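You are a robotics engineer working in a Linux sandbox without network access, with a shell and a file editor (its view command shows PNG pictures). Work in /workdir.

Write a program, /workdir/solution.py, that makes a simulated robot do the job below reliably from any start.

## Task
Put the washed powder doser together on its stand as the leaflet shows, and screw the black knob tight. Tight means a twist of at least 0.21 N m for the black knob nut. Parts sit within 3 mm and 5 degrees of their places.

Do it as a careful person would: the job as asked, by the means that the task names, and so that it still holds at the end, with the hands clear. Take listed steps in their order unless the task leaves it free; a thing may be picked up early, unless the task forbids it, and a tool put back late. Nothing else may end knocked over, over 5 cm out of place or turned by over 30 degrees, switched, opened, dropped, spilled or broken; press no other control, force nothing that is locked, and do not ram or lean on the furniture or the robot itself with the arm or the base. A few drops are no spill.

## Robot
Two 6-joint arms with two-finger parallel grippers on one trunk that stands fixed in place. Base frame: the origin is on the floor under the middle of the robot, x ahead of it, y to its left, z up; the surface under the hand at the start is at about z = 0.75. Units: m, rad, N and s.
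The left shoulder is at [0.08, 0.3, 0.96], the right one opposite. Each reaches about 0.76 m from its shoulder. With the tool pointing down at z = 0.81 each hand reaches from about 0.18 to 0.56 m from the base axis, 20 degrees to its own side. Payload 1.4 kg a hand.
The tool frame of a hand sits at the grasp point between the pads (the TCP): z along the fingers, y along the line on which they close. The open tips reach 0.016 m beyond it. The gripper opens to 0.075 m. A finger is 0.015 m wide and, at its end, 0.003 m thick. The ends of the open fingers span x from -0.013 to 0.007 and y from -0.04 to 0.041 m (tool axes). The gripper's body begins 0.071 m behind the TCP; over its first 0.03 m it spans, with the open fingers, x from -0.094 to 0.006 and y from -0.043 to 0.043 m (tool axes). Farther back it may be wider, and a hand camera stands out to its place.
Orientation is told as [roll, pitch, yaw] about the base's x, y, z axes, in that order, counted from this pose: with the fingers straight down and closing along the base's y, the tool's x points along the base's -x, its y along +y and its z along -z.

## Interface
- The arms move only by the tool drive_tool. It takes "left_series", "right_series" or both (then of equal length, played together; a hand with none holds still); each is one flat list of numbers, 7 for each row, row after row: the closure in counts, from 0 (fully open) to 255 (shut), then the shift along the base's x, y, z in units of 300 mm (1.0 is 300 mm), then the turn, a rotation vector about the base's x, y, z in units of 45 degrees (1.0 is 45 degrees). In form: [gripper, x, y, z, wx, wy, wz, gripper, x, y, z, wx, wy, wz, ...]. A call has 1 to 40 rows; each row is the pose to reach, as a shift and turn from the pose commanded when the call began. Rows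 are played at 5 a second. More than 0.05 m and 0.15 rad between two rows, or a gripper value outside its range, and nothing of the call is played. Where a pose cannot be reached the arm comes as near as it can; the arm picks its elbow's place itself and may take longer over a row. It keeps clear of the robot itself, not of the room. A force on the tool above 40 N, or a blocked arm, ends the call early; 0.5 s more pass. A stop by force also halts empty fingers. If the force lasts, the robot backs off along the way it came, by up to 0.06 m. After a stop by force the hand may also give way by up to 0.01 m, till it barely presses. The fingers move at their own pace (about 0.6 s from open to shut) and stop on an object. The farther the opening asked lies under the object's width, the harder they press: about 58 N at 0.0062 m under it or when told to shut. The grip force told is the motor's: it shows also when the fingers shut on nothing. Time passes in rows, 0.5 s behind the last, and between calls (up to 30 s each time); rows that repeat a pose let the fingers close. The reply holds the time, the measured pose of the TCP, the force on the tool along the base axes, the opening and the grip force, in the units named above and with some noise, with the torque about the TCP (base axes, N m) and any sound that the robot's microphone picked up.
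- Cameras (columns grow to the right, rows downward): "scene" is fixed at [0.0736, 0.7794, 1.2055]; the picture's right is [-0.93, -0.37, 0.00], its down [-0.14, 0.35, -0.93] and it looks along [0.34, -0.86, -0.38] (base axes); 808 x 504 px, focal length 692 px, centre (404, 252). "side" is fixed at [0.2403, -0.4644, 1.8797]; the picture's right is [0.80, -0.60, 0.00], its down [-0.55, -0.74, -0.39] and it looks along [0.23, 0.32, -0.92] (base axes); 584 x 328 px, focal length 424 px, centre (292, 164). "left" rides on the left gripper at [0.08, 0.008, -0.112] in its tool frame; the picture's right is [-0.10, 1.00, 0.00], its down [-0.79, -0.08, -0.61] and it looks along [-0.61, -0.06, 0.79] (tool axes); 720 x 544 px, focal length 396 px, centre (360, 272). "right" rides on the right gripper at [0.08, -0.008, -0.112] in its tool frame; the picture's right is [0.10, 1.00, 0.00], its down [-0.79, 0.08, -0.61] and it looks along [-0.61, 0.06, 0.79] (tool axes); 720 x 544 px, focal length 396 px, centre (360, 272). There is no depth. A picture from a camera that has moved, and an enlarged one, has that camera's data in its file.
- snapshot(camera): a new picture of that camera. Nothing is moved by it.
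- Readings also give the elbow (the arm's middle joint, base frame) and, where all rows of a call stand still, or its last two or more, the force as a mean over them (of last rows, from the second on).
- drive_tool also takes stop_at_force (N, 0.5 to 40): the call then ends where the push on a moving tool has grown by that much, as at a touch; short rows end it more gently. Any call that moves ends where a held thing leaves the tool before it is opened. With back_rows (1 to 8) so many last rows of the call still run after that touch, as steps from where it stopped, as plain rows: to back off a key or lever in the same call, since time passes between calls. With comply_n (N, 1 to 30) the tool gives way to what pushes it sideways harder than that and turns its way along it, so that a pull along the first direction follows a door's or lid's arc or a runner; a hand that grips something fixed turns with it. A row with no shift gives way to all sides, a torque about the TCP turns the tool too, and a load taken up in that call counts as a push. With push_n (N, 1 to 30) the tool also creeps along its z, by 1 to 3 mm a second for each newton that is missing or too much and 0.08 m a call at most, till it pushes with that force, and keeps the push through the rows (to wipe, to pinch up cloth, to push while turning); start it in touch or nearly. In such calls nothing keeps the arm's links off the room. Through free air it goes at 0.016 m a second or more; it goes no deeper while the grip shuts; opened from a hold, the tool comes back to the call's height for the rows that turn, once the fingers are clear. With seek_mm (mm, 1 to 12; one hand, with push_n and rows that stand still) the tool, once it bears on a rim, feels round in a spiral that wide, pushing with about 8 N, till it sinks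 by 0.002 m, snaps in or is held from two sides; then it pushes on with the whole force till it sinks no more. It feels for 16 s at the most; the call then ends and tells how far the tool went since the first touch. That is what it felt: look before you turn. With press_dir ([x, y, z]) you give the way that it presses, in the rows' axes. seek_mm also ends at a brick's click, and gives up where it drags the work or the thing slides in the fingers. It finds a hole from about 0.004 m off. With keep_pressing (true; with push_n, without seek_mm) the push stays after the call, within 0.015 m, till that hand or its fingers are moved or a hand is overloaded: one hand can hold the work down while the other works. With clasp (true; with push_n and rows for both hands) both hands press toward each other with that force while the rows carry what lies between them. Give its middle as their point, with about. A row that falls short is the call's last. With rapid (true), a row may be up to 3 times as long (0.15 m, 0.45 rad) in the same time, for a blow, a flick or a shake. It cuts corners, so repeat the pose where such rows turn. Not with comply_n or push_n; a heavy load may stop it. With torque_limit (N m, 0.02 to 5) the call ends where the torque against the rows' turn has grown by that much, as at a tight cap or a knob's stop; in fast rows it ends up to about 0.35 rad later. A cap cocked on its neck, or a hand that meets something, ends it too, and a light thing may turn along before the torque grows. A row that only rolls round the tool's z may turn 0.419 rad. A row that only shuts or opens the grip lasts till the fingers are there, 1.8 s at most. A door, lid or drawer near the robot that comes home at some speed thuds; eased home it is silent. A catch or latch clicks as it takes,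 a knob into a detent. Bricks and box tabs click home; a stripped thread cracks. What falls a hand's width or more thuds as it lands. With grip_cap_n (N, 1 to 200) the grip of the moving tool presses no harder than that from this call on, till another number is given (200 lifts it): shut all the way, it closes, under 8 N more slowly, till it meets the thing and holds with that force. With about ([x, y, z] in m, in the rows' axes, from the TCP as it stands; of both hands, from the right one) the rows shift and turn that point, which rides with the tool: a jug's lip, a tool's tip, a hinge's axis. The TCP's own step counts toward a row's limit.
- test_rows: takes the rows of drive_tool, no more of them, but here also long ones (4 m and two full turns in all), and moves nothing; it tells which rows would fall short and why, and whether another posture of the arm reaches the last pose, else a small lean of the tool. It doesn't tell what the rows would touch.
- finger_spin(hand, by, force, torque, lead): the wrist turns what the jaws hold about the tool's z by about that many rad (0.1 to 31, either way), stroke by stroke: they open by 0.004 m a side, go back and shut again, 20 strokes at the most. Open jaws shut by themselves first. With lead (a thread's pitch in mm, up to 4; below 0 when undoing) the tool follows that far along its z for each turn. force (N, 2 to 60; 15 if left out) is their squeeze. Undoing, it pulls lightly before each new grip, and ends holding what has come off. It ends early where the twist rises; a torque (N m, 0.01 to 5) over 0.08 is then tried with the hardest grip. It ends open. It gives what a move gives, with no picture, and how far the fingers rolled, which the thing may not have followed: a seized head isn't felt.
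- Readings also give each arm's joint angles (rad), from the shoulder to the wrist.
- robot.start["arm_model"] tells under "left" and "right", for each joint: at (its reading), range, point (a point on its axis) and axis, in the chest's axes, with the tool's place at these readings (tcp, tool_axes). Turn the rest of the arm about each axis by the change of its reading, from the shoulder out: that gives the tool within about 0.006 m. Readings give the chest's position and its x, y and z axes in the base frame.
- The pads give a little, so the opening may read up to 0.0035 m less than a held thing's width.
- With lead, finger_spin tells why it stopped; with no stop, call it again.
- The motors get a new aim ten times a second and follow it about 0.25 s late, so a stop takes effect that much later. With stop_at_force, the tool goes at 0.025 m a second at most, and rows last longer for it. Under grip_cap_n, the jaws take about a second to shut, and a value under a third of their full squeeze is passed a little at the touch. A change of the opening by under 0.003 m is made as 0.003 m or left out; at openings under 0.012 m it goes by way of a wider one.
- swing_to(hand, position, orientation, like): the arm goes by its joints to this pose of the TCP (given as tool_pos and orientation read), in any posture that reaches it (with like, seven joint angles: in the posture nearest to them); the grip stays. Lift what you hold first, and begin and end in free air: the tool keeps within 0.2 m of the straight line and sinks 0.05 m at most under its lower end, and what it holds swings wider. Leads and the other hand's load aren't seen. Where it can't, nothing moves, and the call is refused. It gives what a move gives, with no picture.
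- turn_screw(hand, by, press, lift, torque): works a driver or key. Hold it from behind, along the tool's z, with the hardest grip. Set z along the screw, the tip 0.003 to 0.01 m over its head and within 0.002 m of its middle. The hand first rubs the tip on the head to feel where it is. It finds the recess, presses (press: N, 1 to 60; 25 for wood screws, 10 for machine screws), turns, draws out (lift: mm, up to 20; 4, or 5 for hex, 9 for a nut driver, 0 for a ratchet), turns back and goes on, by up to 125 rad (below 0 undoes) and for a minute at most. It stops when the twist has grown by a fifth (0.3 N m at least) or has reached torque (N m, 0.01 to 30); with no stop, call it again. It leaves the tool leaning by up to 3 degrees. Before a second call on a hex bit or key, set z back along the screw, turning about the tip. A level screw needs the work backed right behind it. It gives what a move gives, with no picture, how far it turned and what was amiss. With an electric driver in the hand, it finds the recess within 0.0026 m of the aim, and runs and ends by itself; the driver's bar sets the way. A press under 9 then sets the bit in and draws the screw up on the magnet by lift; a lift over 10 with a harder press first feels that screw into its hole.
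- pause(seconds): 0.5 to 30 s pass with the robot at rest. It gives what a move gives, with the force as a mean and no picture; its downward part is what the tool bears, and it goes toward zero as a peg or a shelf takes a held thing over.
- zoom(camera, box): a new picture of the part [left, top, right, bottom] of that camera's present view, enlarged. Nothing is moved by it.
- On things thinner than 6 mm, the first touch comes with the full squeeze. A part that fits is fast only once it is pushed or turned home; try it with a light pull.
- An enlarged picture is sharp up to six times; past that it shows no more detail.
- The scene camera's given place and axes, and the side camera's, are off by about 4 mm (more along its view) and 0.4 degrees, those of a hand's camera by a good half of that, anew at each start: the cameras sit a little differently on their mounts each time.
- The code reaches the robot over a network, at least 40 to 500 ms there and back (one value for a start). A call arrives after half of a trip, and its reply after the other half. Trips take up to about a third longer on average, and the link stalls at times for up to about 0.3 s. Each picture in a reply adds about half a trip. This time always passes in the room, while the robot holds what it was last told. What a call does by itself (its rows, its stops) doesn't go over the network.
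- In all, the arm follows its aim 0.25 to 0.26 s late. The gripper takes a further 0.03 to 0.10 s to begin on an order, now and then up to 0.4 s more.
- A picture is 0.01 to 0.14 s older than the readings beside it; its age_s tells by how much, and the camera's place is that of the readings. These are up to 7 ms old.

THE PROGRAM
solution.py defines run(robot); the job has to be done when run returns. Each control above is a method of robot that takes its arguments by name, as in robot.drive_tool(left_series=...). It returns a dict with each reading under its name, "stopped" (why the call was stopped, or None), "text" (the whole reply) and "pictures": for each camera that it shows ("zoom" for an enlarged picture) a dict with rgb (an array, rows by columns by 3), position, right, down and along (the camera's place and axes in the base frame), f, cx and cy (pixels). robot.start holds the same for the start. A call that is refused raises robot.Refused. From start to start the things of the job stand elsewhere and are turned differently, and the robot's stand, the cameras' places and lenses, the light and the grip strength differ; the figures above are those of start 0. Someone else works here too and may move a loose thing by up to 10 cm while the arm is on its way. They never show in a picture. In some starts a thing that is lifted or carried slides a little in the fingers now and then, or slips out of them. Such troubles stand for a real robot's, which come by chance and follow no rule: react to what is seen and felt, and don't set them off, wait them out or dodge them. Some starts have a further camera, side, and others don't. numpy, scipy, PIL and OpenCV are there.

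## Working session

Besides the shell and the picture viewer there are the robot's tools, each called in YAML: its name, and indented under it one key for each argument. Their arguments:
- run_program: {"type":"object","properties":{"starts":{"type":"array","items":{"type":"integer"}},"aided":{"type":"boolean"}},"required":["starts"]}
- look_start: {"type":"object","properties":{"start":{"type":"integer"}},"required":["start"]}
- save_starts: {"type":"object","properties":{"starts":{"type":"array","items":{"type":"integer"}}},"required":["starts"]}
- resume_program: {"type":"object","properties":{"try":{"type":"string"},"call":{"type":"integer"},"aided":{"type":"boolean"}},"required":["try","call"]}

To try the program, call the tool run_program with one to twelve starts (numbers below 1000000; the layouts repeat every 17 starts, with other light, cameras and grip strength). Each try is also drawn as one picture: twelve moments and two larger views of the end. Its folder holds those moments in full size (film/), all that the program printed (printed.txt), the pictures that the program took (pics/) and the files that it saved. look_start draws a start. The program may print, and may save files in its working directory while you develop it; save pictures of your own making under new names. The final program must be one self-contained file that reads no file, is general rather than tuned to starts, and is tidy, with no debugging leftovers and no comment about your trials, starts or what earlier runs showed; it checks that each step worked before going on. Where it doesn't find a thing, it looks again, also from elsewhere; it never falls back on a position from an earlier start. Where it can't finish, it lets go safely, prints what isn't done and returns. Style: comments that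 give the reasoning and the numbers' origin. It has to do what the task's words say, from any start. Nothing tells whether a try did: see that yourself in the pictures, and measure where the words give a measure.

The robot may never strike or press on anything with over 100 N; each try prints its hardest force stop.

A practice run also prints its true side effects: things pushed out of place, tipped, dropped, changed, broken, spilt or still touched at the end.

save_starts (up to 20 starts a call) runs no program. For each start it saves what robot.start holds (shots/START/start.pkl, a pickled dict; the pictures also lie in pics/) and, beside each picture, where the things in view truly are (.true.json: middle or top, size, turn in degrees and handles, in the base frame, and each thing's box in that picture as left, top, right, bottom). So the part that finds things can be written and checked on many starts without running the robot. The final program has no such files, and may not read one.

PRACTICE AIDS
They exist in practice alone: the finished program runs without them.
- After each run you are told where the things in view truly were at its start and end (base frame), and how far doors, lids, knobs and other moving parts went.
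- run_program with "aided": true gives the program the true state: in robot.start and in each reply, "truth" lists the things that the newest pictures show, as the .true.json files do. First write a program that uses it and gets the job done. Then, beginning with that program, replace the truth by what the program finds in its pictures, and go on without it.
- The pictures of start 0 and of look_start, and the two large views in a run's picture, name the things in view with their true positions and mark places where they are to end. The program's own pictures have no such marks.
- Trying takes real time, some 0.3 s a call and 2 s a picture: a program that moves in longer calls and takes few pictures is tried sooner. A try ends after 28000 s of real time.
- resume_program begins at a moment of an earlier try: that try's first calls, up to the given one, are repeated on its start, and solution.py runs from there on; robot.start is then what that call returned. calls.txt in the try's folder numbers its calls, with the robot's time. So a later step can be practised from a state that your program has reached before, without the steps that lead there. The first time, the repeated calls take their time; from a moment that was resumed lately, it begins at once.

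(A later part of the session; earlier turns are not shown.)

```bash
cd /workdir; ls; ls src dev runs; wc -l src/*; cat src/1_shapes.py
```

```text
dev
pics
runs
shots
solution.py
src
start0
dev:
a1.py
a2.py
a3.py
a4.py
build.py
g1.py
g2.py
g3.py
hooks.py
kin0.py
m1.py
m2.py
meas.py
off.py
r1.py
r2.py
state.py
t1.py
t2.py
t3.py
t4.py
t5.py

runs:
002_start1
003_start0
003_start2
004_start5
004_start6
004_start7
005_start0
006_start8
007_start0
007_start11
007_start7
008_start0
008_start2

src:
1_shapes.py
2_vision.py
3_arm.py
4_workplace.py
5_job.py
  346 src/1_shapes.py
  316 src/2_vision.py
  254 src/3_arm.py
  284 src/4_workplace.py
  285 src/5_job.py
 1485 total
"""Put the powder doser together on its stand and screw the black knob tight.

The leaflet's order is: spout, white wear plate, blue wheel, three cups, yellow top plate,
hopper, knob.  The fits have about 0.25 mm of play and 1 mm chamfers, while the arms' readings
are millimetres and degrees off.  So all is done by sight: models of the parts are fitted to the
edges in the hand cameras' pictures, one hand watching while the other one puts a part in.

Units are m, rad and N, except in the parts' drawings, which are in mm.  A pose is a 4 x 4 matrix.
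"""
import collections
import copy
import functools
import itertools

import cv2
import numpy as np
from scipy.spatial import ConvexHull

MM = 1e-3
DEG = np.pi / 180
TABLE = 0.75                       # the table's height; the arms are calibrated to agree with it
UP = np.array([0.0, 0.0, 1.0])
DOWN = np.diag([-1.0, 1.0, -1.0])  # the tool's axes at orientation [0, 0, 0]


class Trouble(Exception):
    """A step could not be done."""


# ---------------------------------------------------------------------------------------- poses

def turn(vector):
    return cv2.Rodrigues(np.asarray(vector, float))[0]


def turn_vector(R):
    """Inverse of turn(); cv2's own rounds tiny turns to zero."""
    axis = np.array([R[2, 1] - R[1, 2], R[0, 2] - R[2, 0], R[1, 0] - R[0, 1]]) / 2
    sine, cosine = np.linalg.norm(axis), (np.trace(R) - 1) / 2
    if sine < 1e-4:
        return axis if cosine > 0 else cv2.Rodrigues(np.ascontiguousarray(R))[0].ravel()
    return axis / sine * np.arctan2(sine, cosine)


def pose(position=(0, 0, 0), R=None):
    T = np.eye(4)
    T[:3, 3] = position
    if R is not None:
        T[:3, :3] = R
    return T


def upright(position, yaw=0.0):
    return pose(position, turn(UP * yaw))


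def inverse(T):
    return pose(-T[:3, :3].T @ T[:3, 3], T[:3, :3].T)


def apply(T, points):
    return points @ T[:3, :3].T + T[:3, 3]


def shifted(T, shift):
    return pose(T[:3, 3] + shift, T[:3, :3])


def nudged(T, step):
    """T shifted by step[:3] and turned about its own origin by step[3:], both in base axes."""
    return pose(T[:3, 3] + step[:3], turn(step[3:]) @ T[:3, :3])


def step_between(start, end):
    return np.r_[end[:3, 3] - start[:3, 3], turn_vector(end[:3, :3] @ start[:3, :3].T)]


def yaw_of(T):
    return np.arctan2(T[1, 0], T[0, 0])


def lean_of(T):
    return np.arccos(np.clip(T[2, 2], -1, 1))


def wrapped(angle, period=2 * np.pi):
    return (angle + period / 2) % period - period / 2


def heading(azimuth):
    return np.array([np.cos(azimuth), np.sin(azimuth), 0.0])


def tool_axes(azimuth, tilt):
    """Fingers closing level, pointing toward azimuth and tilted up from straight down."""
    return turn(UP * azimuth) @ turn([0, -tilt, 0]) @ DOWN


def cross(a, b):
    """np.cross along the last axis, without its overhead."""
    return a[..., [1, 2, 0]] * b[..., [2, 0, 1]] - a[..., [2, 0, 1]] * b[..., [1, 2, 0]]


# --------------------------------------------------------------------------------------- shapes

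class Shape:
    """A solid made of upright turned pieces, bores through them, and convex blocks.

    A turned piece or bore is (x, y, [(z, radius), ...]); a block is a list of corners.
    The solid's visible edges are its rings, its boxes' edges, the given lines and its outline.
    """
    PITCH = 0.5 * MM  # spacing of the points kept along an edge

    def __init__(self, turned=(), bores=(), boxes=(), blocks=(), lines=()):
        cones, runs = [], []
        for sign, pieces in ((1, turned), (-1, bores)):
            for x, y, profile in pieces:
                cones += [(x, y, z0, z1, r0, r1, sign / MM)
                          for (z0, r0), (z1, r1) in zip(profile, profile[1:]) if z1 > z0]
                runs += [self.ring(x * MM, y * MM, z * MM, r * MM) for z, r in profile]
        self.cones = np.array(cones, float).reshape(-1, 7) * MM
        blocks, lines = list(blocks), list(lines)
        for low, high in boxes:
            corners = np.array(list(itertools.product(*zip(low, high))))
            blocks.append(corners)
            lines += [(a, b) for a, b in itertools.combinations(corners, 2) if np.sum(a != b) == 1]
        self.blocks = [np.unique(ConvexHull(np.array(b) * MM).equations.round(7), axis=0) for b in blocks]
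        self.runs = runs + [self.line(np.array(a) * MM, np.array(b) * MM) for a, b in lines]
        corners = [np.array(b) * MM for b in blocks] + [points for points, _ in self.runs]
        low, high = np.vstack(corners).min(0), np.vstack(corners).max(0)
        self.middle, self.extent, self.height = (low + high) / 2, np.linalg.norm(high - low) / 2, high[2]
        self.points = np.vstack([points[::12] for points, _ in self.runs] or corners)

    @classmethod
    def ring(cls, x, y, z, radius):
        count = int(2 * np.pi * radius / cls.PITCH)
        angle = np.arange(count) * 2 * np.pi / count
        c, s = np.cos(angle), np.sin(angle)
        return np.c_[x + radius * c, y + radius * s, z + 0 * c], np.c_[-s, c, 0 * c]

    @classmethod
    def line(cls, a, b):
        length = np.linalg.norm(b - a)
        count = max(1, int(length / cls.PITCH))
        return a + np.outer((np.arange(count) + 0.5) / count, b - a), np.tile((b - a) / length, (count, 1))

    def edges(self, eye, spacing):
        """Points and tangents on all edges as they lie for this eye, hidden ones included."""
        runs = list(self.runs)
        for x, y, z0, z1, r0, r1, sign in self.cones:
            if sign < 0 or z1 - z0 < 3 * MM:
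                continue
            away = np.hypot(eye[0] - x, eye[1] - y)
            grazing = (r0 + (r1 - r0) / (z1 - z0) * (eye[2] - z0)) / max(away, MM)
            if abs(grazing) < 1:
                for side in (-1, 1):
                    out = heading(np.arctan2(eye[1] - y, eye[0] - x) + side * np.arccos(grazing))
                    runs.append(self.line([x, y, z0] + r0 * out, [x, y, z1] + r1 * out))
        stride = max(1, round(spacing / self.PITCH))
        return tuple(np.vstack([run[k][stride // 2::stride] for run in runs]) for k in (0, 1))

    def thickness(self, points, eye):
        """How much of the solid lies between each point and the eye."""
        way = eye - points
        length = np.linalg.norm(way, axis=1)
        way = way / length[:, None]
        way[np.abs(way) < 1e-9] = 1e-9
        total = np.zeros(len(points))
        if len(self.cones):
            x, y, z0, z1, r0, r1, sign = self.cones.T[:, :, None]
            (px, py, pz), (dx, dy, dz) = points.T, way.T
            slope = (r1 - r0) / (z1 - z0)
            radius, growth = r0 + slope * (pz - z0), slope * dz
            a = dx * dx + dy * dy - growth ** 2
            a[np.abs(a) < 1e-12] = 1e-12
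            b = (px - x) * dx + (py - y) * dy - radius * growth
            root = np.sqrt(np.maximum(b * b - a * ((px - x) ** 2 + (py - y) ** 2 - radius ** 2), 0))
            first, last = -b / a - root / np.abs(a), -b / a + root / np.abs(a)
            # A ray steeper than the cone's flank stays inside it toward the cone's wide end.
            enter = np.where(a > 0, first, np.where(growth > 0, last, -np.inf))
            leave = np.where(a > 0, last, np.where(growth > 0, np.inf, first))
            ends = (z0 - pz) / dz, (z1 - pz) / dz
            enter = np.maximum(np.maximum(enter, np.minimum(*ends)), 0)
            leave = np.minimum(np.minimum(leave, np.maximum(*ends)), length)
            total += (sign * np.maximum(leave - enter, 0)).sum(0)
        for planes in self.blocks:
            rate = way @ planes[:, :3].T
            rate[np.abs(rate) < 1e-9] = 1e-9
            reach = -(points @ planes[:, :3].T + planes[:, 3] + 1e-6) / rate
            enter = np.maximum(np.where(rate < 0, reach, 0).max(1), 0)
            leave = np.minimum(np.where(rate > 0, reach, np.inf).min(1), length)
            total += np.maximum(leave - enter, 0)
        return total

    def clearance(self, points):
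        """Least distance of the points from the solid with its bores filled; below 0 inside."""
        least = np.inf
        outer = self.cones[self.cones[:, 6] > 0]
        if len(outer):
            x, y, z0, z1, r0, r1, _ = outer.T[:, :, None]
            px, py, pz = points.T
            aside = np.hypot(px - x, py - y) - (r0 + (r1 - r0) * np.clip((pz - z0) / (z1 - z0), 0, 1))
            above = np.maximum(z0 - pz, pz - z1)
            least = (np.hypot(np.maximum(aside, 0), np.maximum(above, 0))
                     + np.minimum(np.maximum(aside, above), 0)).min()
        for planes in self.blocks:
            least = min(least, (points @ planes[:, :3].T + planes[:, 3]).max(1).min())
        return least


def chamfered_bore(x, y, radius, low, high, chamfer=1.0):
    return x, y, [(low, radius + chamfer), (low + chamfer, radius), (high - chamfer, radius),
                  (high, radius + chamfer)]


# The drawings were measured by fitting them to enlarged pictures (good to about 0.1 mm).
# A part's origin is the middle of its underside.  The stand's is the foot of its spindle, with
# x to the right and y to the rear as the leaflet shows it.
STAND_HEIGHT = 85 * MM
CUP_HOLES = [(0.0, -40.0), (34.64, 20.0), (-34.64, 20.0)]  # on a circle of 40 mm, one in front
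STAND = Shape(
    turned=[(0, 0, [(0, 5), (56.1, 5), (57.5, 3.6)]),
            (-86, 40, [(0, 9), (45.5, 9), (45.5, 4), (58, 4), (59.3, 2.7)]),
            (86, 40, [(0, 9), (45.5, 9), (45.5, 3.7), (62.5, 3.7)])],
    bores=[chamfered_bore(0, -40, 12.25, -8, 0)],
    boxes=[((-102, -70, -8), (102, 70, 0)),
           ((-102, -60, -85), (-94, 60, -8)), ((94, -60, -85), (102, 60, -8))])
# Behind the stand the leaflet leans back and the powder tubs stand; the hands keep out of there.
BACKDROP = Shape(blocks=[[(x, y, z) for x in (40, 650) for y, z in ((88, -85), (185, 225), (260, 225), (260, -85))],
                         list(itertools.product((-650, 40), (103, 260), (-85, 32)))])


class Kind:
    """A kind of part: its shape, how it is held and how it goes onto the stand (all in mm).

    face:   height and radii of rings on its top, by which it is looked for
    grips:  radius of the round that is gripped, height of the fingertips, top of that round
    seat:   where its origin ends up on the stand
    entry:  how far above the seat it first meets what it fits on or in
    period: the turn after which it looks the same; None if it is round
    key:    how far from its axis it has to fit on something, so that its turn matters
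    """

    def __init__(self, name, shape, face, grips, seat, entry, period=None, key=0):
        self.name, self.shape, self.period, self.key = name, shape, period, key * MM
        self.girth = shape.cones[:, 4:6].max()
        self.face = face[0] * MM, np.array(face[1]) * MM
        self.grips, self.seat, self.entry = np.array(grips) * MM, np.array(seat) * MM, entry * MM


SPOUT = Kind(
    "outlet spout",
    Shape(turned=[(0, 0, [(0, 10.7), (1.3, 12), (36, 12), (36, 17), (43, 17), (44, 16)])],
          bores=[(0, 0, [(0, 10), (34, 10), (44, 11.9)])]),
    face=(44, [11.9, 16.5]), grips=[(17, 34.5, 43)], seat=(0, -40, -36), entry=36)
WHITE = Kind(
    "white wear plate",
    Shape(turned=[(0, 0, [(0, 64), (8, 64), (8, 12), (28.6, 12), (30, 10.6)])],
          bores=[(0, 0, [(0, 5.25), (30, 5.25)]), chamfered_bore(0, -40, 17.45, 0, 8)]),
    face=(8, [64]), grips=[(12, 11.5, 28)], seat=(0, 0, 0), entry=57.5, period=2 * np.pi, key=40)
WHEEL = Kind(
    "blue cup wheel",
    Shape(turned=[(0, 0, [(0, 62), (12, 62), (12, 18), (23.4, 18)])],
          bores=[(0, 0, [(0, 12.2), (23.4, 12.2)])] + [chamfered_bore(*c, 13.25, 0, 12) for c in CUP_HOLES]),
    face=(12, [62]), grips=[(18, 13.5, 23.4)], seat=(0, 0, 8), entry=22, period=2 * np.pi / 3, key=15)
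CUP = Kind(
    "measuring cup",
    Shape(turned=[(0, 0, [(0, 11.6), (1.4, 13), (11.6, 13), (11.6, 16), (23.6, 16), (23.6, 13),
                          (33.8, 13), (35.2, 11.6)])],
          bores=[(0, 0, [(0, 10.25), (35.2, 10.25)])]),
    face=(35.2, [10.25, 12.3]), grips=[(16, 13.5, 23.6), (13, 25, 33.8)], seat=(0, 0, 8.4), entry=11.6)
YELLOW = Kind(
    "yellow top plate",
    Shape(turned=[(0, 0, [(0, 62), (12, 62), (12, 14), (28, 14)])],
          bores=[(0, 0, [(0, 5.2), (28, 5.2)])] + [chamfered_bore(*c, 13.35, 0, 12, 1.2) for c in CUP_HOLES]),
    face=(12, [62]), grips=[(14, 14.5, 28)], seat=(0, 0, 32), entry=25.5, period=2 * np.pi / 3, key=40)
HOPPER = Kind(
    "powder hopper",
    Shape(turned=[(0, 0, [(6, 15.5), (18, 15.5), (52, 36), (82, 36)])],
          bores=[(0, 0, [(52, 34.8), (82, 34.8)])] + [chamfered_bore(x, 0, 4.25, 0, 6, 0.85) for x in (-86, 86)],
          boxes=[((-100, -18, 0), (100, 18, 6))]),
    face=(82, [35.4]), grips=[(36, 50, 82)], seat=(0, 40, 45.5), entry=17, period=np.pi, key=86)
KNOB = Kind(
    "black knob nut",
    Shape(turned=[(0, 0, [(0, 8.6), (9, 8.6), (9, 15.8), (21, 15.8), (22, 14.8)])],
          bores=[(0, 0, [(0, 4.1), (22, 4.1)])]),
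    face=(22, [15.3]), grips=[(16, 5, 21), (16, 9, 21)], seat=(86, 40, 51.5), entry=11)
ORDER = [SPOUT, WHITE, WHEEL, CUP, CUP, CUP, YELLOW, HOPPER, KNOB]


# The hand, in its tool frame (mm), from the robot's data and from pictures of it.  Each finger
# is a triangular plate, straight on the camera's side (+x) and thickening toward its root.
FULLY_OPEN = 75 * MM
FINGER_SECTIONS = [(16, -5, 3), (-12, -28, 7), (-54, -75, 24), (-71, -94, 26)]  # z, far x, thickness
FINGER_BACK = 7                                                                # near x
FINGERTIP = np.array([FINGER_BACK, 0, 16]) * MM  # the lowest corner when the tool is tilted
HAND_BOXES = [((-94, -43, -85), (8, 43, -54)),     # slides
              ((-74, -30, -200), (-14, 30, -85)),  # motors
              ((-14, -9, -128), (80, 9, -117))]    # the camera's stalk
CAMERA_CUBE = [(89 + dx, y, -121 + dz) for y in (-20, 20) for dx, dz in ((16, 2), (-2, 16), (-16, -2), (2, -16))]


def finger_blocks(opening, margin=0.0):
    blocks = []
    for side in (-1, 1):
        sections = [[(x, side * (opening / MM / 2 + y), z + margin * (z > 0))
                     for x in (far - margin, FINGER_BACK + margin) for y in (-margin / 2, thick + margin)]
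                    for z, far, thick in FINGER_SECTIONS]
        blocks += [a + b for a, b in zip(sections, sections[1:])]
    return blocks


@functools.lru_cache(None)
def hand_shape(opening):
    """What the hand hides in a picture, with a margin for its own uncertain place."""
    boxes = [list(itertools.product(*zip(*box))) for box in HAND_BOXES[:2]]
    return Shape(blocks=finger_blocks(opening, margin=1.5) + boxes)


@functools.lru_cache(None)
def hand_points(opening):
    """Points along the hand's edges, for keeping it clear of things."""
    points = []
    boxes = [list(itertools.product(*zip(*box))) for box in HAND_BOXES]
    for blocks, pitch in ((finger_blocks(opening), 6), (boxes + [CAMERA_CUBE], 16)):
        for corners in blocks:
            for a, b in itertools.combinations(np.array(corners, float), 2):
                points.append(np.linspace(a, b, 2 + int(np.linalg.norm(b - a) / pitch)))
    points = np.vstack(points)
    return points[np.unique((points / 3).round(), axis=0, return_index=True)[1]] * MM


def finger_outline(opening):
    """The fingers' outline as their own camera sees it, averaged over many camera mountings."""
    lines = []
    for side in (-1, 1):
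        y = opening / MM / 2
        for path in ([(-9.4, y, 9), (-19.1, y, -3), (-26.5, y, -15), (-34.8, y, -27)],
                     [(7.3, y + 3, 9), (7.3, y + 5.2, -3), (7.3, y + 6.9, -13), (7.3, y + 11.8, -25),
                      (7.3, y + 17.7, -39), (7.3, y + 23.4, -53)],
                     [(5.3, y, 14.3), (-2.7, y, 14.3)], [(6.3, y + 0.5, 14.6), (6.3, y + 2.5, 14.6)]):
            path = np.array(path) * [1, side, 1]
            lines += list(zip(path, path[1:]))
    return Shape(lines=lines)
```

```bash
cd /workdir; cat src/2_vision.py
```

```text
# --------------------------------------------------------------------------------------- vision

class Frame:
    """A pose.  With a covariance (of a step as in nudged()) fit() may change it."""

    def __init__(self, T, covariance=None):
        self.T = T
        self.expect(T, covariance)

    def expect(self, T, covariance):
        self.T, self.prior, self.covariance = T, T, covariance


def spread(level, height, lean, yaw):
    """The covariance of a pose from its four kinds of standard deviation."""
    return np.diag(np.array([level, level, height, lean, lean, yaw]) ** 2)


class Body:
    """A shape in a frame; several can share one, as the cups share the wheel's."""

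    def __init__(self, shape, frame, offset=np.eye(4), kind=None):
        self.shape, self.frame, self.offset, self.kind = shape, frame, offset, kind

    @property
    def T(self):
        return self.frame.T @ self.offset

    @property
    def middle(self):
        return apply(self.T, self.shape.middle)


class View:
    """A picture and the frame of its camera (x right, y down, z along the view).

    arm and q tell which arm took it at which angles; hands are the bodies of the hands in it.
    """

    def __init__(self, picture, frame, arm=None, hands=()):
        self.frame, self.rgb = frame, picture["rgb"]
        self.arm, self.q, self.hands = arm, arm and arm.q, list(hands)
        self.f, self.centre = picture["f"], np.array([picture["cx"], picture["cy"]]) - 0.5
        self.size = np.array(self.rgb.shape[1::-1])
        # The square root evens out the contrast of edges on dark and on bright things.
        self.image = cv2.GaussianBlur(16 * np.sqrt(self.rgb.astype(np.float32) + 4), (0, 0), 0.8)
        self.slopes = [cv2.Sobel(self.image, cv2.CV_32F, *axis, scale=1 / 8) for axis in ((1, 0), (0, 1))]
        self.strength = np.sqrt(sum((s * s).sum(2) for s in self.slopes))
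        self.noise = max(0.7, float(np.percentile(self.strength[::3, ::3], 30)))
        self.maps = {}

    @property
    def eye(self):
        return self.frame.T[:3, 3]

    def project(self, points):
        local = (points - self.eye) @ self.frame.T[:3, :3]
        return self.centre + self.f * local[..., :2] / np.maximum(local[..., 2:], MM)

    def shows(self, pixels, border=4):
        return np.all((pixels > border) & (pixels < self.size - 1 - border), axis=-1)

    def scale(self, point):
        """Pixels per metre at a point."""
        return self.f / max((point - self.eye) @ self.frame.T[:3, 2], 0.05)

    def normals(self, points, tangents):
        """The points' pixels, the edges' normals there, and how long the tangents look."""
        pixels = self.project(points)
        along = (self.project(points + 1e-4 * tangents) - pixels) / 1e-4
        length = np.maximum(np.linalg.norm(along, axis=-1), 1e-9)
        return pixels, along[..., ::-1] * [1, -1] / length[..., None], length

    def nearest_edges(self, pixels, normals, reach):
        """Distance along each normal to the nearest clear edge within reach; nan without one."""
        steps = np.arange(-reach - 1, reach + 1.01, 0.5)
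        profile = 0
        for aside in (-2, -1, 0, 1, 2):
            grid = (pixels + aside * normals[:, ::-1] * [1, -1])[:, None] + normals[:, None] * steps[:, None]
            profile = profile + cv2.remap(self.image, grid.astype(np.float32), None, cv2.INTER_LINEAR,
                                          borderMode=cv2.BORDER_REPLICATE) / 5
        slope = np.linalg.norm(profile[:, 2:] - profile[:, :-2], axis=2)
        before, here, after, steps = slope[:, :-2], slope[:, 1:-1], slope[:, 2:], steps[2:-2]
        merit = ((here > before) & (here >= after) & (here > 1.5 + 1.3 * self.noise)) \
            * np.minimum(here, 12) * np.exp(-0.5 * (steps / (0.6 * reach)) ** 2)
        best = np.arange(len(pixels)), merit.argmax(1)
        between = 0.25 * (before - after)[best] / np.minimum((before - 2 * here + after)[best], -1e-6)
        return np.where(merit[best] > 0, steps[best[1]] + between, np.nan)

    def direction_map(self, blur):
        """Thinned edges as (cos, sin) of twice their direction, smeared over blur pixels."""
        if blur not in self.maps:
            dx, dy = self.slopes
            cos2, sin2 = (dx * dx - dy * dy).sum(2), 2 * (dx * dy).sum(2)
            angle = np.arctan2(sin2, cos2) / 2
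            u, v = np.meshgrid(*(np.arange(n, dtype=np.float32) for n in self.size))
            crest = np.ones(angle.shape, bool)
            for side in (-1, 1):
                crest &= self.strength >= cv2.remap(self.strength, u + side * np.cos(angle),
                                                    v + side * np.sin(angle), cv2.INTER_LINEAR)
            weight = crest / (self.strength ** 2 + (1.5 + 2.5 * self.noise) ** 2)
            self.maps[blur] = 2.5 * blur * cv2.GaussianBlur(np.dstack([cos2 * weight, sin2 * weight]), (0, 0), blur)
        return self.maps[blur]

    def agreement(self, pixels, normals, blur):
        """For each pixel: 1 on an edge with that normal, about 0 on plain or speckled ground."""
        u, v = np.moveaxis(np.clip(pixels + 0.5, 0, self.size - 1).astype(np.int32), -1, 0)
        found = self.direction_map(blur)[v, u]
        nx, ny = np.moveaxis(normals, -1, 0)
        return np.clip(found[..., 0] * (nx * nx - ny * ny) + found[..., 1] * 2 * nx * ny, -0.5, 1) * self.shows(pixels)

    def colour(self, points):
        u, v = np.clip(self.project(points) + 0.5, 0, self.size - 1).astype(int).T
        return np.median(self.rgb[v, u], axis=0)


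def unhidden(points, eye, bodies):
    """Which of the points no body hides from the eye."""
    free = np.ones(len(points), bool)
    if not len(points):
        return free
    middle = points.mean(0)
    sight, width = middle - eye, np.linalg.norm(points - middle, axis=1).max()
    for body in bodies:
        nearest = eye + sight * np.clip((body.middle - eye) @ sight / (sight @ sight), 0, 1)
        if np.linalg.norm(body.middle - nearest) > width + body.shape.extent:
            continue
        if free.any():
            to_body = inverse(body.T)
            free[free] = body.shape.thickness(apply(to_body, points[free]), apply(to_body, eye)) < 0.3 * MM
    return free


def visible_edges(view, body, scene, pixels_apart=4):
    """Points and tangents, in the body's own axes, on those of its edges that the view shows."""
    T = body.T
    points, tangents = body.shape.edges(apply(inverse(T), view.eye), pixels_apart / view.scale(body.middle))
    keep = view.shows(view.project(apply(T, points)))
    keep[keep] = unhidden(apply(T, points[keep]), view.eye, [body, *(b for b in scene if b is not body), *view.hands])
    return points[keep], tangents[keep]


def fit(views, bodies, scene=(), reaches=(6, 4, 3, 2, 2)):
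    """Move the free frames of cameras and bodies till the bodies' edges lie on the pictures'.

    Bodies in scene only hide things.  Each round looks for edges within its reach (pixels) and
    takes robust least-squares steps.  Returns for each body the share of its edge points that
    lie within a pixel of an edge, and their number.
    """
    frames = list({id(x.frame): x.frame for x in [*views, *bodies] if x.frame.covariance is not None}.values())
    column = {id(frame): slice(6 * k, 6 * k + 6) for k, frame in enumerate(frames)}
    prior = np.zeros((6 * len(frames),) * 2)
    for frame in frames:
        prior[column[id(frame)], column[id(frame)]] = np.linalg.inv(frame.covariance)
    scene = list(bodies) + [b for b in scene if b not in bodies]
    for number, reach in enumerate(reaches):
        if number % 3 == 0:
            seen = [(view, body, *visible_edges(view, body, scene)) for view in views for body in bodies]
        rows, misses, weights = [np.zeros((0, len(prior)))], [[]], [[]]
        tally = {body: np.zeros(2) for body in bodies}
        for view, body, points, tangents in seen:
            if not len(points):
                continue
            points = apply(body.T, points)
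            pixels, normals, length = view.normals(points, tangents @ body.T[:3, :3].T)
            weight = np.clip(length / view.scale(body.middle), 0.2, 1)  # foreshortened edges crowd
            miss = view.nearest_edges(pixels, normals, reach)
            tally[body] += weight[np.abs(miss) < 1].sum(), weight.sum()
            R = view.frame.T[:3, :3]
            local = (points - view.eye) @ R
            pull = np.c_[normals, -(normals * local[:, :2]).sum(1) / local[:, 2]] @ R.T * view.f / local[:, 2:]
            row = np.zeros((len(points), len(prior)))
            for frame, sign in ((body.frame, 1), (view.frame, -1)):
                if id(frame) in column:
                    row[:, column[id(frame)]] += sign * np.c_[pull, cross(points - frame.T[:3, 3], pull)]
            found = np.isfinite(miss)
            rows.append(row[found])
            misses.append(miss[found])
            weights.append(weight[found])
        if not frames:
            continue
        J, miss, weight = np.vstack(rows), np.concatenate(misses), np.concatenate(weights)
        home = np.concatenate([step_between(frame.T, frame.prior) for frame in frames])
        step = np.zeros(len(prior))
        for _ in range(6):
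            # A point counts as good to a pixel or more, since its neighbours' errors are alike.
            w = weight / (1 + ((miss - J @ step) / (0.3 * reach)) ** 2) ** 2 / (0.5 * reach) ** 2
            normal = J.T @ (J * w[:, None]) + prior
            step = np.linalg.solve(normal, J.T @ (w * miss) + prior @ home)
        posterior = np.linalg.inv(normal)
        for frame in frames:
            frame.T = nudged(frame.T, step[column[id(frame)]])
            frame.posterior = posterior[column[id(frame)], column[id(frame)]]
    return {body: (hits / max(count, 1), count) for body, (hits, count) in tally.items()}


def grid(*ranges):
    """All combinations of steps; each range is (reach to either side, step), or 0 for none."""
    axes = [np.arange(-round(r[0] / r[1]), round(r[0] / r[1]) + 1) * r[1] if r else [0.0] for r in ranges]
    return np.stack(np.meshgrid(*axes, indexing="ij"), -1).reshape(-1, len(axes))


def slide(views, body, scene, shifts, tolerance, turns=((0, 0, 0),), most=160):
    """Try a body at all these shifts and turns and leave it where it matches the edges best.

    tolerance (m) is how far off an edge may be.  Returns the mean agreement there.
    """
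    start, best = body.frame.T, (-1.0, body.frame.T)
    for vector in turns:
        body.frame.T = nudged(start, np.r_[0, 0, 0, vector])
        score, count = np.zeros(len(shifts)), 0
        for view in views:
            points, tangents = visible_edges(view, body, scene)
            stride = 1 + len(points) // most
            points = apply(body.T, points[::stride])
            _, normals, _ = view.normals(points, tangents[::stride] @ body.T[:3, :3].T)
            blur = float(2 ** np.round(np.log2(np.clip(tolerance * view.scale(body.middle), 1, 8))))
            pixels = view.project(shifts[:, None] + points)
            score += view.agreement(pixels, normals, blur).sum(1)
            count += len(points)
        score /= count + 10  # a few stray points are no match
        if score.max() > best[0]:
            best = score.max(), shifted(body.frame.T, shifts[score.argmax()])
    body.frame.T = best[1]
    return best[0]


def peaks(places, scores, apart, most, least):
    """The best places, no two nearer to each other than apart."""
    scores, found = scores.copy(), []
    while len(found) < most and len(scores) and scores.max() > least:
        found.append(scores.argmax())
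        scores[np.linalg.norm(places - places[found[-1]], axis=1) < apart] = -1
    return found


def ring_places(view, kind, scene, places):
    """Those places on the table where the view shows rings like the ones on a part's top."""
    height, radii = kind.face
    places = places[view.shows(view.project(places + UP * height), border=-20)]
    scale = view.scale(places.mean(0)) if len(places) else 0
    around = np.array([heading(a) for a in np.arange(20) * np.pi / 10])
    scores = np.zeros(len(places))
    for radius in radii:
        pixels, normals, _ = view.normals((places[:, None] + UP * height + radius * around).astype(np.float32),
                                          cross(UP, around).astype(np.float32))
        scores += view.agreement(pixels, normals, 1.0 if scale < 1500 else 2.0).mean(1) / len(radii)
    found = places[peaks(places, scores, max(radii), 7 if max(radii) < 0.03 else 3, 0.25)]
    return found[unhidden(found + UP * (height + MM), view.eye, [*scene, *view.hands])]


def looks_like(kind, view, body, scene):
    """Whether the colour of a part's top suits its kind, by a wide margin for tinted light."""
    height, radii = kind.face
    radius = {WHITE: 60 * MM, WHEEL: 58 * MM, YELLOW: 58 * MM, KNOB: 10 * MM}.get(kind)
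    if radius is None:
        return True
    points = apply(body.T, Shape.ring(0, 0, height, radius)[0][::4])
    points = points[view.shows(view.project(points)) & unhidden(points, view.eye, [*scene, *view.hands])]
    if len(points) < 5:
        return False
    red, green, blue = view.colour(points)
    return {WHITE: min(red, green, blue) > max(90, 0.6 * max(red, green, blue)),
            WHEEL: blue > 1.5 * red and blue > 1.15 * green,
            YELLOW: red > 1.5 * blue,
            KNOB: max(red, green, blue) < 115}[kind]


def match_on_table(views, kind, T, scene, reach, any_yaw):
    """Fit a part that stands on the table within reach of pose T.  Returns it, and fit()'s two figures."""
    body = Body(kind.shape, Frame(T), kind=kind)
    if kind.period and any_yaw:
        turns = np.outer(np.arange(0, kind.period, 4 * DEG), UP)
        slide(views, body, scene, grid((reach, reach / 2), (reach, reach / 2), 0), 2 * MM, turns, most=400)
    step = max(reach / 8, 0.75 * MM)
    slide(views, body, scene, grid((reach, step), (reach, step), (2 * MM, MM)), step)
    x, y = body.T[:2, 3]
    found = body.T
    body.frame.expect(upright([x, y, TABLE], yaw_of(found)), spread(5 * MM, 2 * MM, 0.6 * DEG, 8 * DEG))
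    body.frame.T = found
    share, count = fit(views, [body], scene, reaches=(4, 3, 2, 2))[body]
    body.frame.covariance = None
    if count < 25 or not any(looks_like(kind, view, body, scene) for view in views):
        share = 0.0
    return body, share, count


def find_stand(view):
    """The stand's pose for a camera whose own pose may still be 6 degrees off, or None.

    Its top and posts are tried all over the table, turned up to 45 degrees from facing the robot.
    """
    places = grid((0.2, 6 * MM), (0.42, 6 * MM), 0) + [0.58, 0, TABLE + STAND_HEIGHT]
    places = places[view.shows(view.project(places))]
    if not len(places):
        return None
    middle = places[np.linalg.norm(view.project(places) - view.size * [0.5, 0.25], axis=1).argmin()]
    guesses = []
    for yaw in np.arange(-135, -44, 4) * DEG:
        body = Body(STAND, Frame(upright(middle, yaw)))
        points, tangents = STAND.edges(apply(inverse(body.T), view.eye), 14 / view.scale(middle))
        seen = unhidden(apply(body.T, points), view.eye, [body])
        points, tangents = points[seen], tangents[seen]
        R = body.T[:3, :3]
        _, normals, _ = view.normals(middle + points @ R.T, tangents @ R.T)
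        scores = view.agreement(view.project(places[:, None] + points @ R.T), normals, 4.0).mean(1)
        guesses += [(scores[k], upright(places[k], yaw)) for k in peaks(places, scores, 0.015, 2, 0.05)]
    best = 0.55, None
    for _, T in sorted(guesses, key=lambda guess: -guess[0])[:10]:
        body = Body(STAND, Frame(T, spread(0.03, 0.03, 5 * DEG, 10 * DEG)))
        share, count = fit([view], [body], reaches=(20, 16, 12, 12, 9, 9, 6, 6, 4, 3, 2, 2))[body]
        if share > best[0] and count > 150 and lean_of(body.T) < 12 * DEG:
            best = share, body.T
    return best[1]
```

```bash
cd /workdir; cat src/3_arm.py
```

```text
# ----------------------------------------------------------------------------------------- arms

JOINTS = [0, 1, 3, 4, 5, 6]  # the third of the seven angles in a reading belongs to no joint
# Friction holds a joint still while its command is within this much of it (measured by moving
# to and fro; each arm goes on learning its own).  At the tool that comes to 8 mm in height.
DEAD_BAND = np.array([4.5, 20, 14, 14, 9, 8]) * 1e-3
BENT_ELBOW = 0.55  # the arm is straight at 0.24; the last 0.3 rad add only 6 mm of reach
# Balls round the hand (tool frame: x, y, z, radius), for keeping the two arms apart.
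HAND_BALLS = np.array([(-5, -30, -5, 25), (-5, 30, -5, 25), (-20, -30, -55, 45), (-20, 30, -55, 45),
                       (-65, -25, -65, 45), (-65, 25, -65, 45), (-44, 0, -120, 45),
                       (30, 0, -122, 25), (85, 0, -121, 28)]) * MM


def from_axes(axes):
    """The turn whose columns are nearest to these three rounded axes."""
    u, _, v = np.linalg.svd(np.array(axes, float).T)
    return u @ v


def camera_pose(picture):
    return pose(picture["position"], from_axes([picture["right"], picture["down"], picture["along"]]))


def eased(count):
    """Fractions of a way, starting and ending slowly; the longest step is 1.5 / count."""
    s = np.arange(1, count + 1) / count
    return s * s * (3 - 2 * s)


class Arm:
    """One arm.  q is its joint angles as read; pose is where its tool truly is.

    The two differ by an offset in each joint's zero and a small one at the flange, which
    Workplace.calibrate() finds.
    """

    def __init__(self, robot, name):
        self.robot, self.name = robot, name
        model = robot.start["arm_model"][name]
        chest = pose(robot.start["chest position"], from_axes(robot.start["chest axes"]))
        self.home, self.limits = np.array(model["at"])[JOINTS], np.array(model["range"])[JOINTS]
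        self.pivots = apply(chest, np.array(model["point"])[JOINTS])
        axes = np.array(model["axis"])[JOINTS] @ chest[:3, :3].T
        self.axes = axes / np.linalg.norm(axes, axis=1)[:, None]
        self.tool = chest @ pose(model["tcp"], from_axes(model["tool_axes"]))
        self.side = np.sign(self.pivots[0, 1])
        self.offsets, self.flange = np.zeros(6), np.zeros(6)
        self.read(robot.start)
        self.given_mount = inverse(self.chain(self.q)[2]) @ camera_pose(robot.start["pictures"][name])
        self.mount = self.given_mount
        self.command, self.closure = self.q, 0.0
        # A joint moves once its command leads it by centre + band or by centre - band.
        self.centre, self.band, self.last_way = np.zeros(6), DEAD_BAND, np.zeros(6)
        self.load, self.grasp = None, None  # the body in the fingers, and its pose in the tool frame
        self.lens = View(robot.start["pictures"][name], Frame(np.eye(4)))

    # Kinematics

    def chain(self, q):
        """The joints' pivots and axes and the tool's pose, by the robot's own model."""
        R, shift, pivots, axes = np.eye(3), np.zeros(3), [], []
        for pivot, axis, angle in zip(self.pivots, self.axes, q - self.home):
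            pivots.append(R @ pivot + shift)
            axes.append(R @ axis)
            R = R @ turn(axis * angle)
            shift = pivots[-1] - R @ pivot
        return np.array(pivots), np.array(axes), pose(shift, R) @ self.tool

    def jacobian(self, q, point):
        pivots, axes, _ = self.chain(q)
        return np.c_[cross(axes, point - pivots), axes].T

    def unchain(self, T, q):
        """Inverse of chain() by Newton's method from q; None where it finds no answer."""
        for _ in range(14):
            pivots, axes, here = self.chain(q)
            miss = step_between(here, T)
            if np.abs(miss).max() < 1e-5:
                return q
            J = np.c_[cross(axes, here[:3, 3] - pivots), axes].T
            step = np.linalg.solve(J.T @ J + 1e-7 * np.eye(6), J.T @ miss)
            q = q + step / max(1, np.abs(step).max() / 0.5)
        return None

    def pose_at(self, q):
        return self.chain(q + self.offsets)[2] @ nudged(np.eye(4), self.flange)

    @property
    def pose(self):
        return self.pose_at(self.q)

    def bearing(self, point):
        return np.arctan2(point[1] - self.pivots[0, 1], point[0] - self.pivots[0, 0])

    def leeway(self, q):
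        """How far the joints are from the ends of their useful ranges."""
        return min((q - self.limits[:, 0]).min() - 0.06, (self.limits[:, 1] - q).min() - 0.06, q[2] - BENT_ELBOW)

    def angles(self, T, near=None, slack=0.0):
        """The angles that put the tool truly at T, or None if that is out of reach."""
        if near is None:
            near = np.r_[self.bearing(T[:3, 3]) * self.axes[0, 2], self.home[1:3], 0.5, self.home[4:]]
        q = self.unchain(T @ inverse(nudged(np.eye(4), self.flange)), near + self.offsets)
        return None if q is None or self.leeway(q - self.offsets) < -slack else q - self.offsets

    def balls(self, q):
        """Middles and radii of balls that cover the arm from the elbow on, and its load."""
        pivots, _, T = self.chain(q + self.offsets)
        links = np.vstack([np.linspace(pivots[2], pivots[3], 6), pivots[4:]])
        middles, radii = [links, apply(T, HAND_BALLS[:, :3])], [np.full(len(links), 0.05), HAND_BALLS[:, 3]]
        if self.load:
            middles.append([apply(T @ self.grasp, self.load.shape.middle)])
            radii.append([0.8 * self.load.shape.extent])
        return np.vstack(middles), np.concatenate(radii)

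    # Readings

    def read(self, reply):
        roll, pitch, yaw = reply[self.name + "_orientation"]
        T = pose(reply[self.name + "_tool_pos"], turn([0, 0, yaw]) @ turn([0, pitch, 0]) @ turn([roll, 0, 0]) @ DOWN)
        self.q = np.array(reply[self.name + "_joint angles"])[JOINTS]
        self.refine(T)
        self.opening = reply[self.name + "_gripper_width"]
        self.torque = np.array(reply[self.name + "_wrist_torque"])

    def refine(self, T):
        """The tool's pose is told more finely than the angles are."""
        q = self.unchain(T, self.q)
        self.q = self.q if q is None else q

    def picture(self, box=None):
        if box is None:
            picture = self.robot.snapshot(camera=self.name)["pictures"][self.name]
        else:
            picture = self.robot.zoom(camera=self.name, box=box)["pictures"]["zoom"]
        before = self.q
        self.refine(camera_pose(picture) @ inverse(self.given_mount))
        self.centre = self.centre + before - self.q
        return picture

    # Moves

    def play(self, commands, **options):
        """Send these commanded angles as rows.  Returns why the robot stopped, or None."""
        steps, last = [], self.command
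        for command in commands:
            way = step_between(self.chain(last)[2], self.chain(command)[2])
            count = 1 + int(max(np.linalg.norm(way[:3]) / 0.045, np.linalg.norm(way[3:]) / 0.14))
            steps += list(np.linspace(last, command, count + 1)[1:])
            last = command
        for first in range(0, len(steps), 40):
            origin, rows = self.chain(self.command)[2], []
            for self.command in steps[first:first + 40]:
                way = step_between(origin, self.chain(self.command)[2])
                rows += [self.closure, *(way[:3] / 0.3), *(way[3:] / (45 * DEG))]
            reply = self.robot.drive_tool(**{self.name + "_series": [float(x) for x in rows]}, **options)
            self.read(reply)
            note_call(self, reply, len(rows) // 7)  #dev
            if reply["stopped"] or "out of reach" in reply["text"]:
                self.command, self.last_way = self.q + self.centre, np.zeros(6)
                if reply["stopped"]:
                    return reply["stopped"]
        return None

    def learn(self, ways):
        """After a free move: what the joints that moved these ways lag is the edge of their band."""
        lead = self.command - self.q
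        wider = np.where(ways * self.last_way < 0, ways * (lead - self.centre) - self.band, 0)
        self.band = np.clip(self.band + 0.1 * wider, 0.4 * DEAD_BAND, 2.5 * DEAD_BAND)
        self.centre = np.where(ways != 0, lead - ways * self.band, np.clip(self.centre, lead - self.band, lead + self.band))
        self.last_way = np.where(ways != 0, ways, self.last_way)

    def follow(self, path, touching=False, **options):
        """Move through these angles, leading each joint by its dead band.

        The path starts from where the arm is, so a push that was left over is given up first.
        A joint that has less than its play (0.003 rad) to go isn't turned round for that.
        """
        start, commands, ways = self.q, [], np.zeros(6)
        lead = np.clip(self.command - start, self.centre - 1.2 * self.band, self.centre + 1.2 * self.band)
        for k, (before, q) in enumerate(zip([start, *path], path)):
            ahead = path[min(k + 1, len(path) - 1)] - before
            ways = np.where(np.abs(ahead) > 0.003, np.sign(ahead), ways)
            lead = np.where(ways != 0, self.centre + ways * self.band, lead)
            if not commands:  # take up most of the slack first, so that all joints start together
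                commands.append(start + 0.8 * lead + 0.2 * (self.command - start))
            commands.append(q + lead)
        stopped = self.play(commands + commands[-1:], **options)
        if not (touching or stopped):
            self.learn(ways)
        return stopped

    def straight(self, T, pace=0.012):
        """Angles along the straight way to T, at most pace (m) apart; None if out of reach."""
        start = self.pose
        way = step_between(start, T)
        count = 1 + int(1.5 * max(np.linalg.norm(way[:3]), 0.2 * np.linalg.norm(way[3:])) / pace)
        path = [self.q]
        for fraction in eased(count):
            path.append(self.angles(nudged(start, fraction * way), path[-1], slack=0.045))
            if path[-1] is None:
                return None
        return path[1:]

    def move(self, T, pace=0.012, touching=False):
        path = self.straight(T, pace)
        if path is None:
            raise Trouble("a pose is out of reach")
        return self.follow(path, touching)

    def arrive(self, T, onward=-UP, within=1.2 * MM, tries=3):
        """Come to T precisely, ready to go on in the direction onward.

        Small corrections drown in the joints' friction and play.  So, as on a machine tool, each
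        joint backs off and takes a run-up, always from the same side; that repeats to 0.5 mm.
        """
        q = self.angles(T, self.q, slack=0.03)
        if q is None:
            raise Trouble("a pose is out of reach")
        J = self.jacobian(q + self.offsets, T[:3, 3])
        run = np.linalg.solve(J, np.r_[onward * 12 * MM, 0, 0, 0])
        ways = np.sign(run + 0.003 * np.sign(onward @ J[:3] + 0.05))
        run = ways * np.maximum(np.abs(run), 0.012)
        for _ in range(tries):
            back, lead = q - run + self.centre - ways * self.band, self.centre + ways * self.band
            if self.play([back, back, q - run / 2 + lead, q + lead, q + lead]):
                return
            self.learn(ways)
            note("arrive", self.name, ways, step_between(self.pose, T) * 1000)  #dev
            if np.linalg.norm(step_between(self.pose, T)[:3] * [1, 1, 0.7]) < within:
                return

    def wiggle(self, depth, radius):
        """Push down as if to go depth further, while circling: that helps a part off a rim."""
        J = self.jacobian(self.q + self.offsets, self.pose[:3, 3])
        steps = np.linalg.inv(J)[:, :3]
        down = self.centre + np.sign(-steps[:, 2]) * self.band * (np.abs(steps[:, 2]) > 0.3) - steps[:, 2] * depth
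        fading = np.r_[np.linspace(0.4, 1, 6), np.linspace(1, 0, 10)]
        self.play([self.q + down + steps @ heading(k * np.pi / 3) * radius * size for k, size in enumerate(fading)])
        self.last_way = np.zeros(6)

    def relax(self):
        """Stop pushing on whatever the tool touches."""
        self.last_way = np.zeros(6)
        self.play([self.q + self.centre] * 2)

    def open(self, opening):
        self.closure = 255 * max(0.0, 1 - opening / FULLY_OPEN)
        self.load = None
        self.play([self.command] * 2)

    def shut(self, force):
        self.closure = 255.0
        self.play([self.command] * 3, grip_cap_n=force)
```

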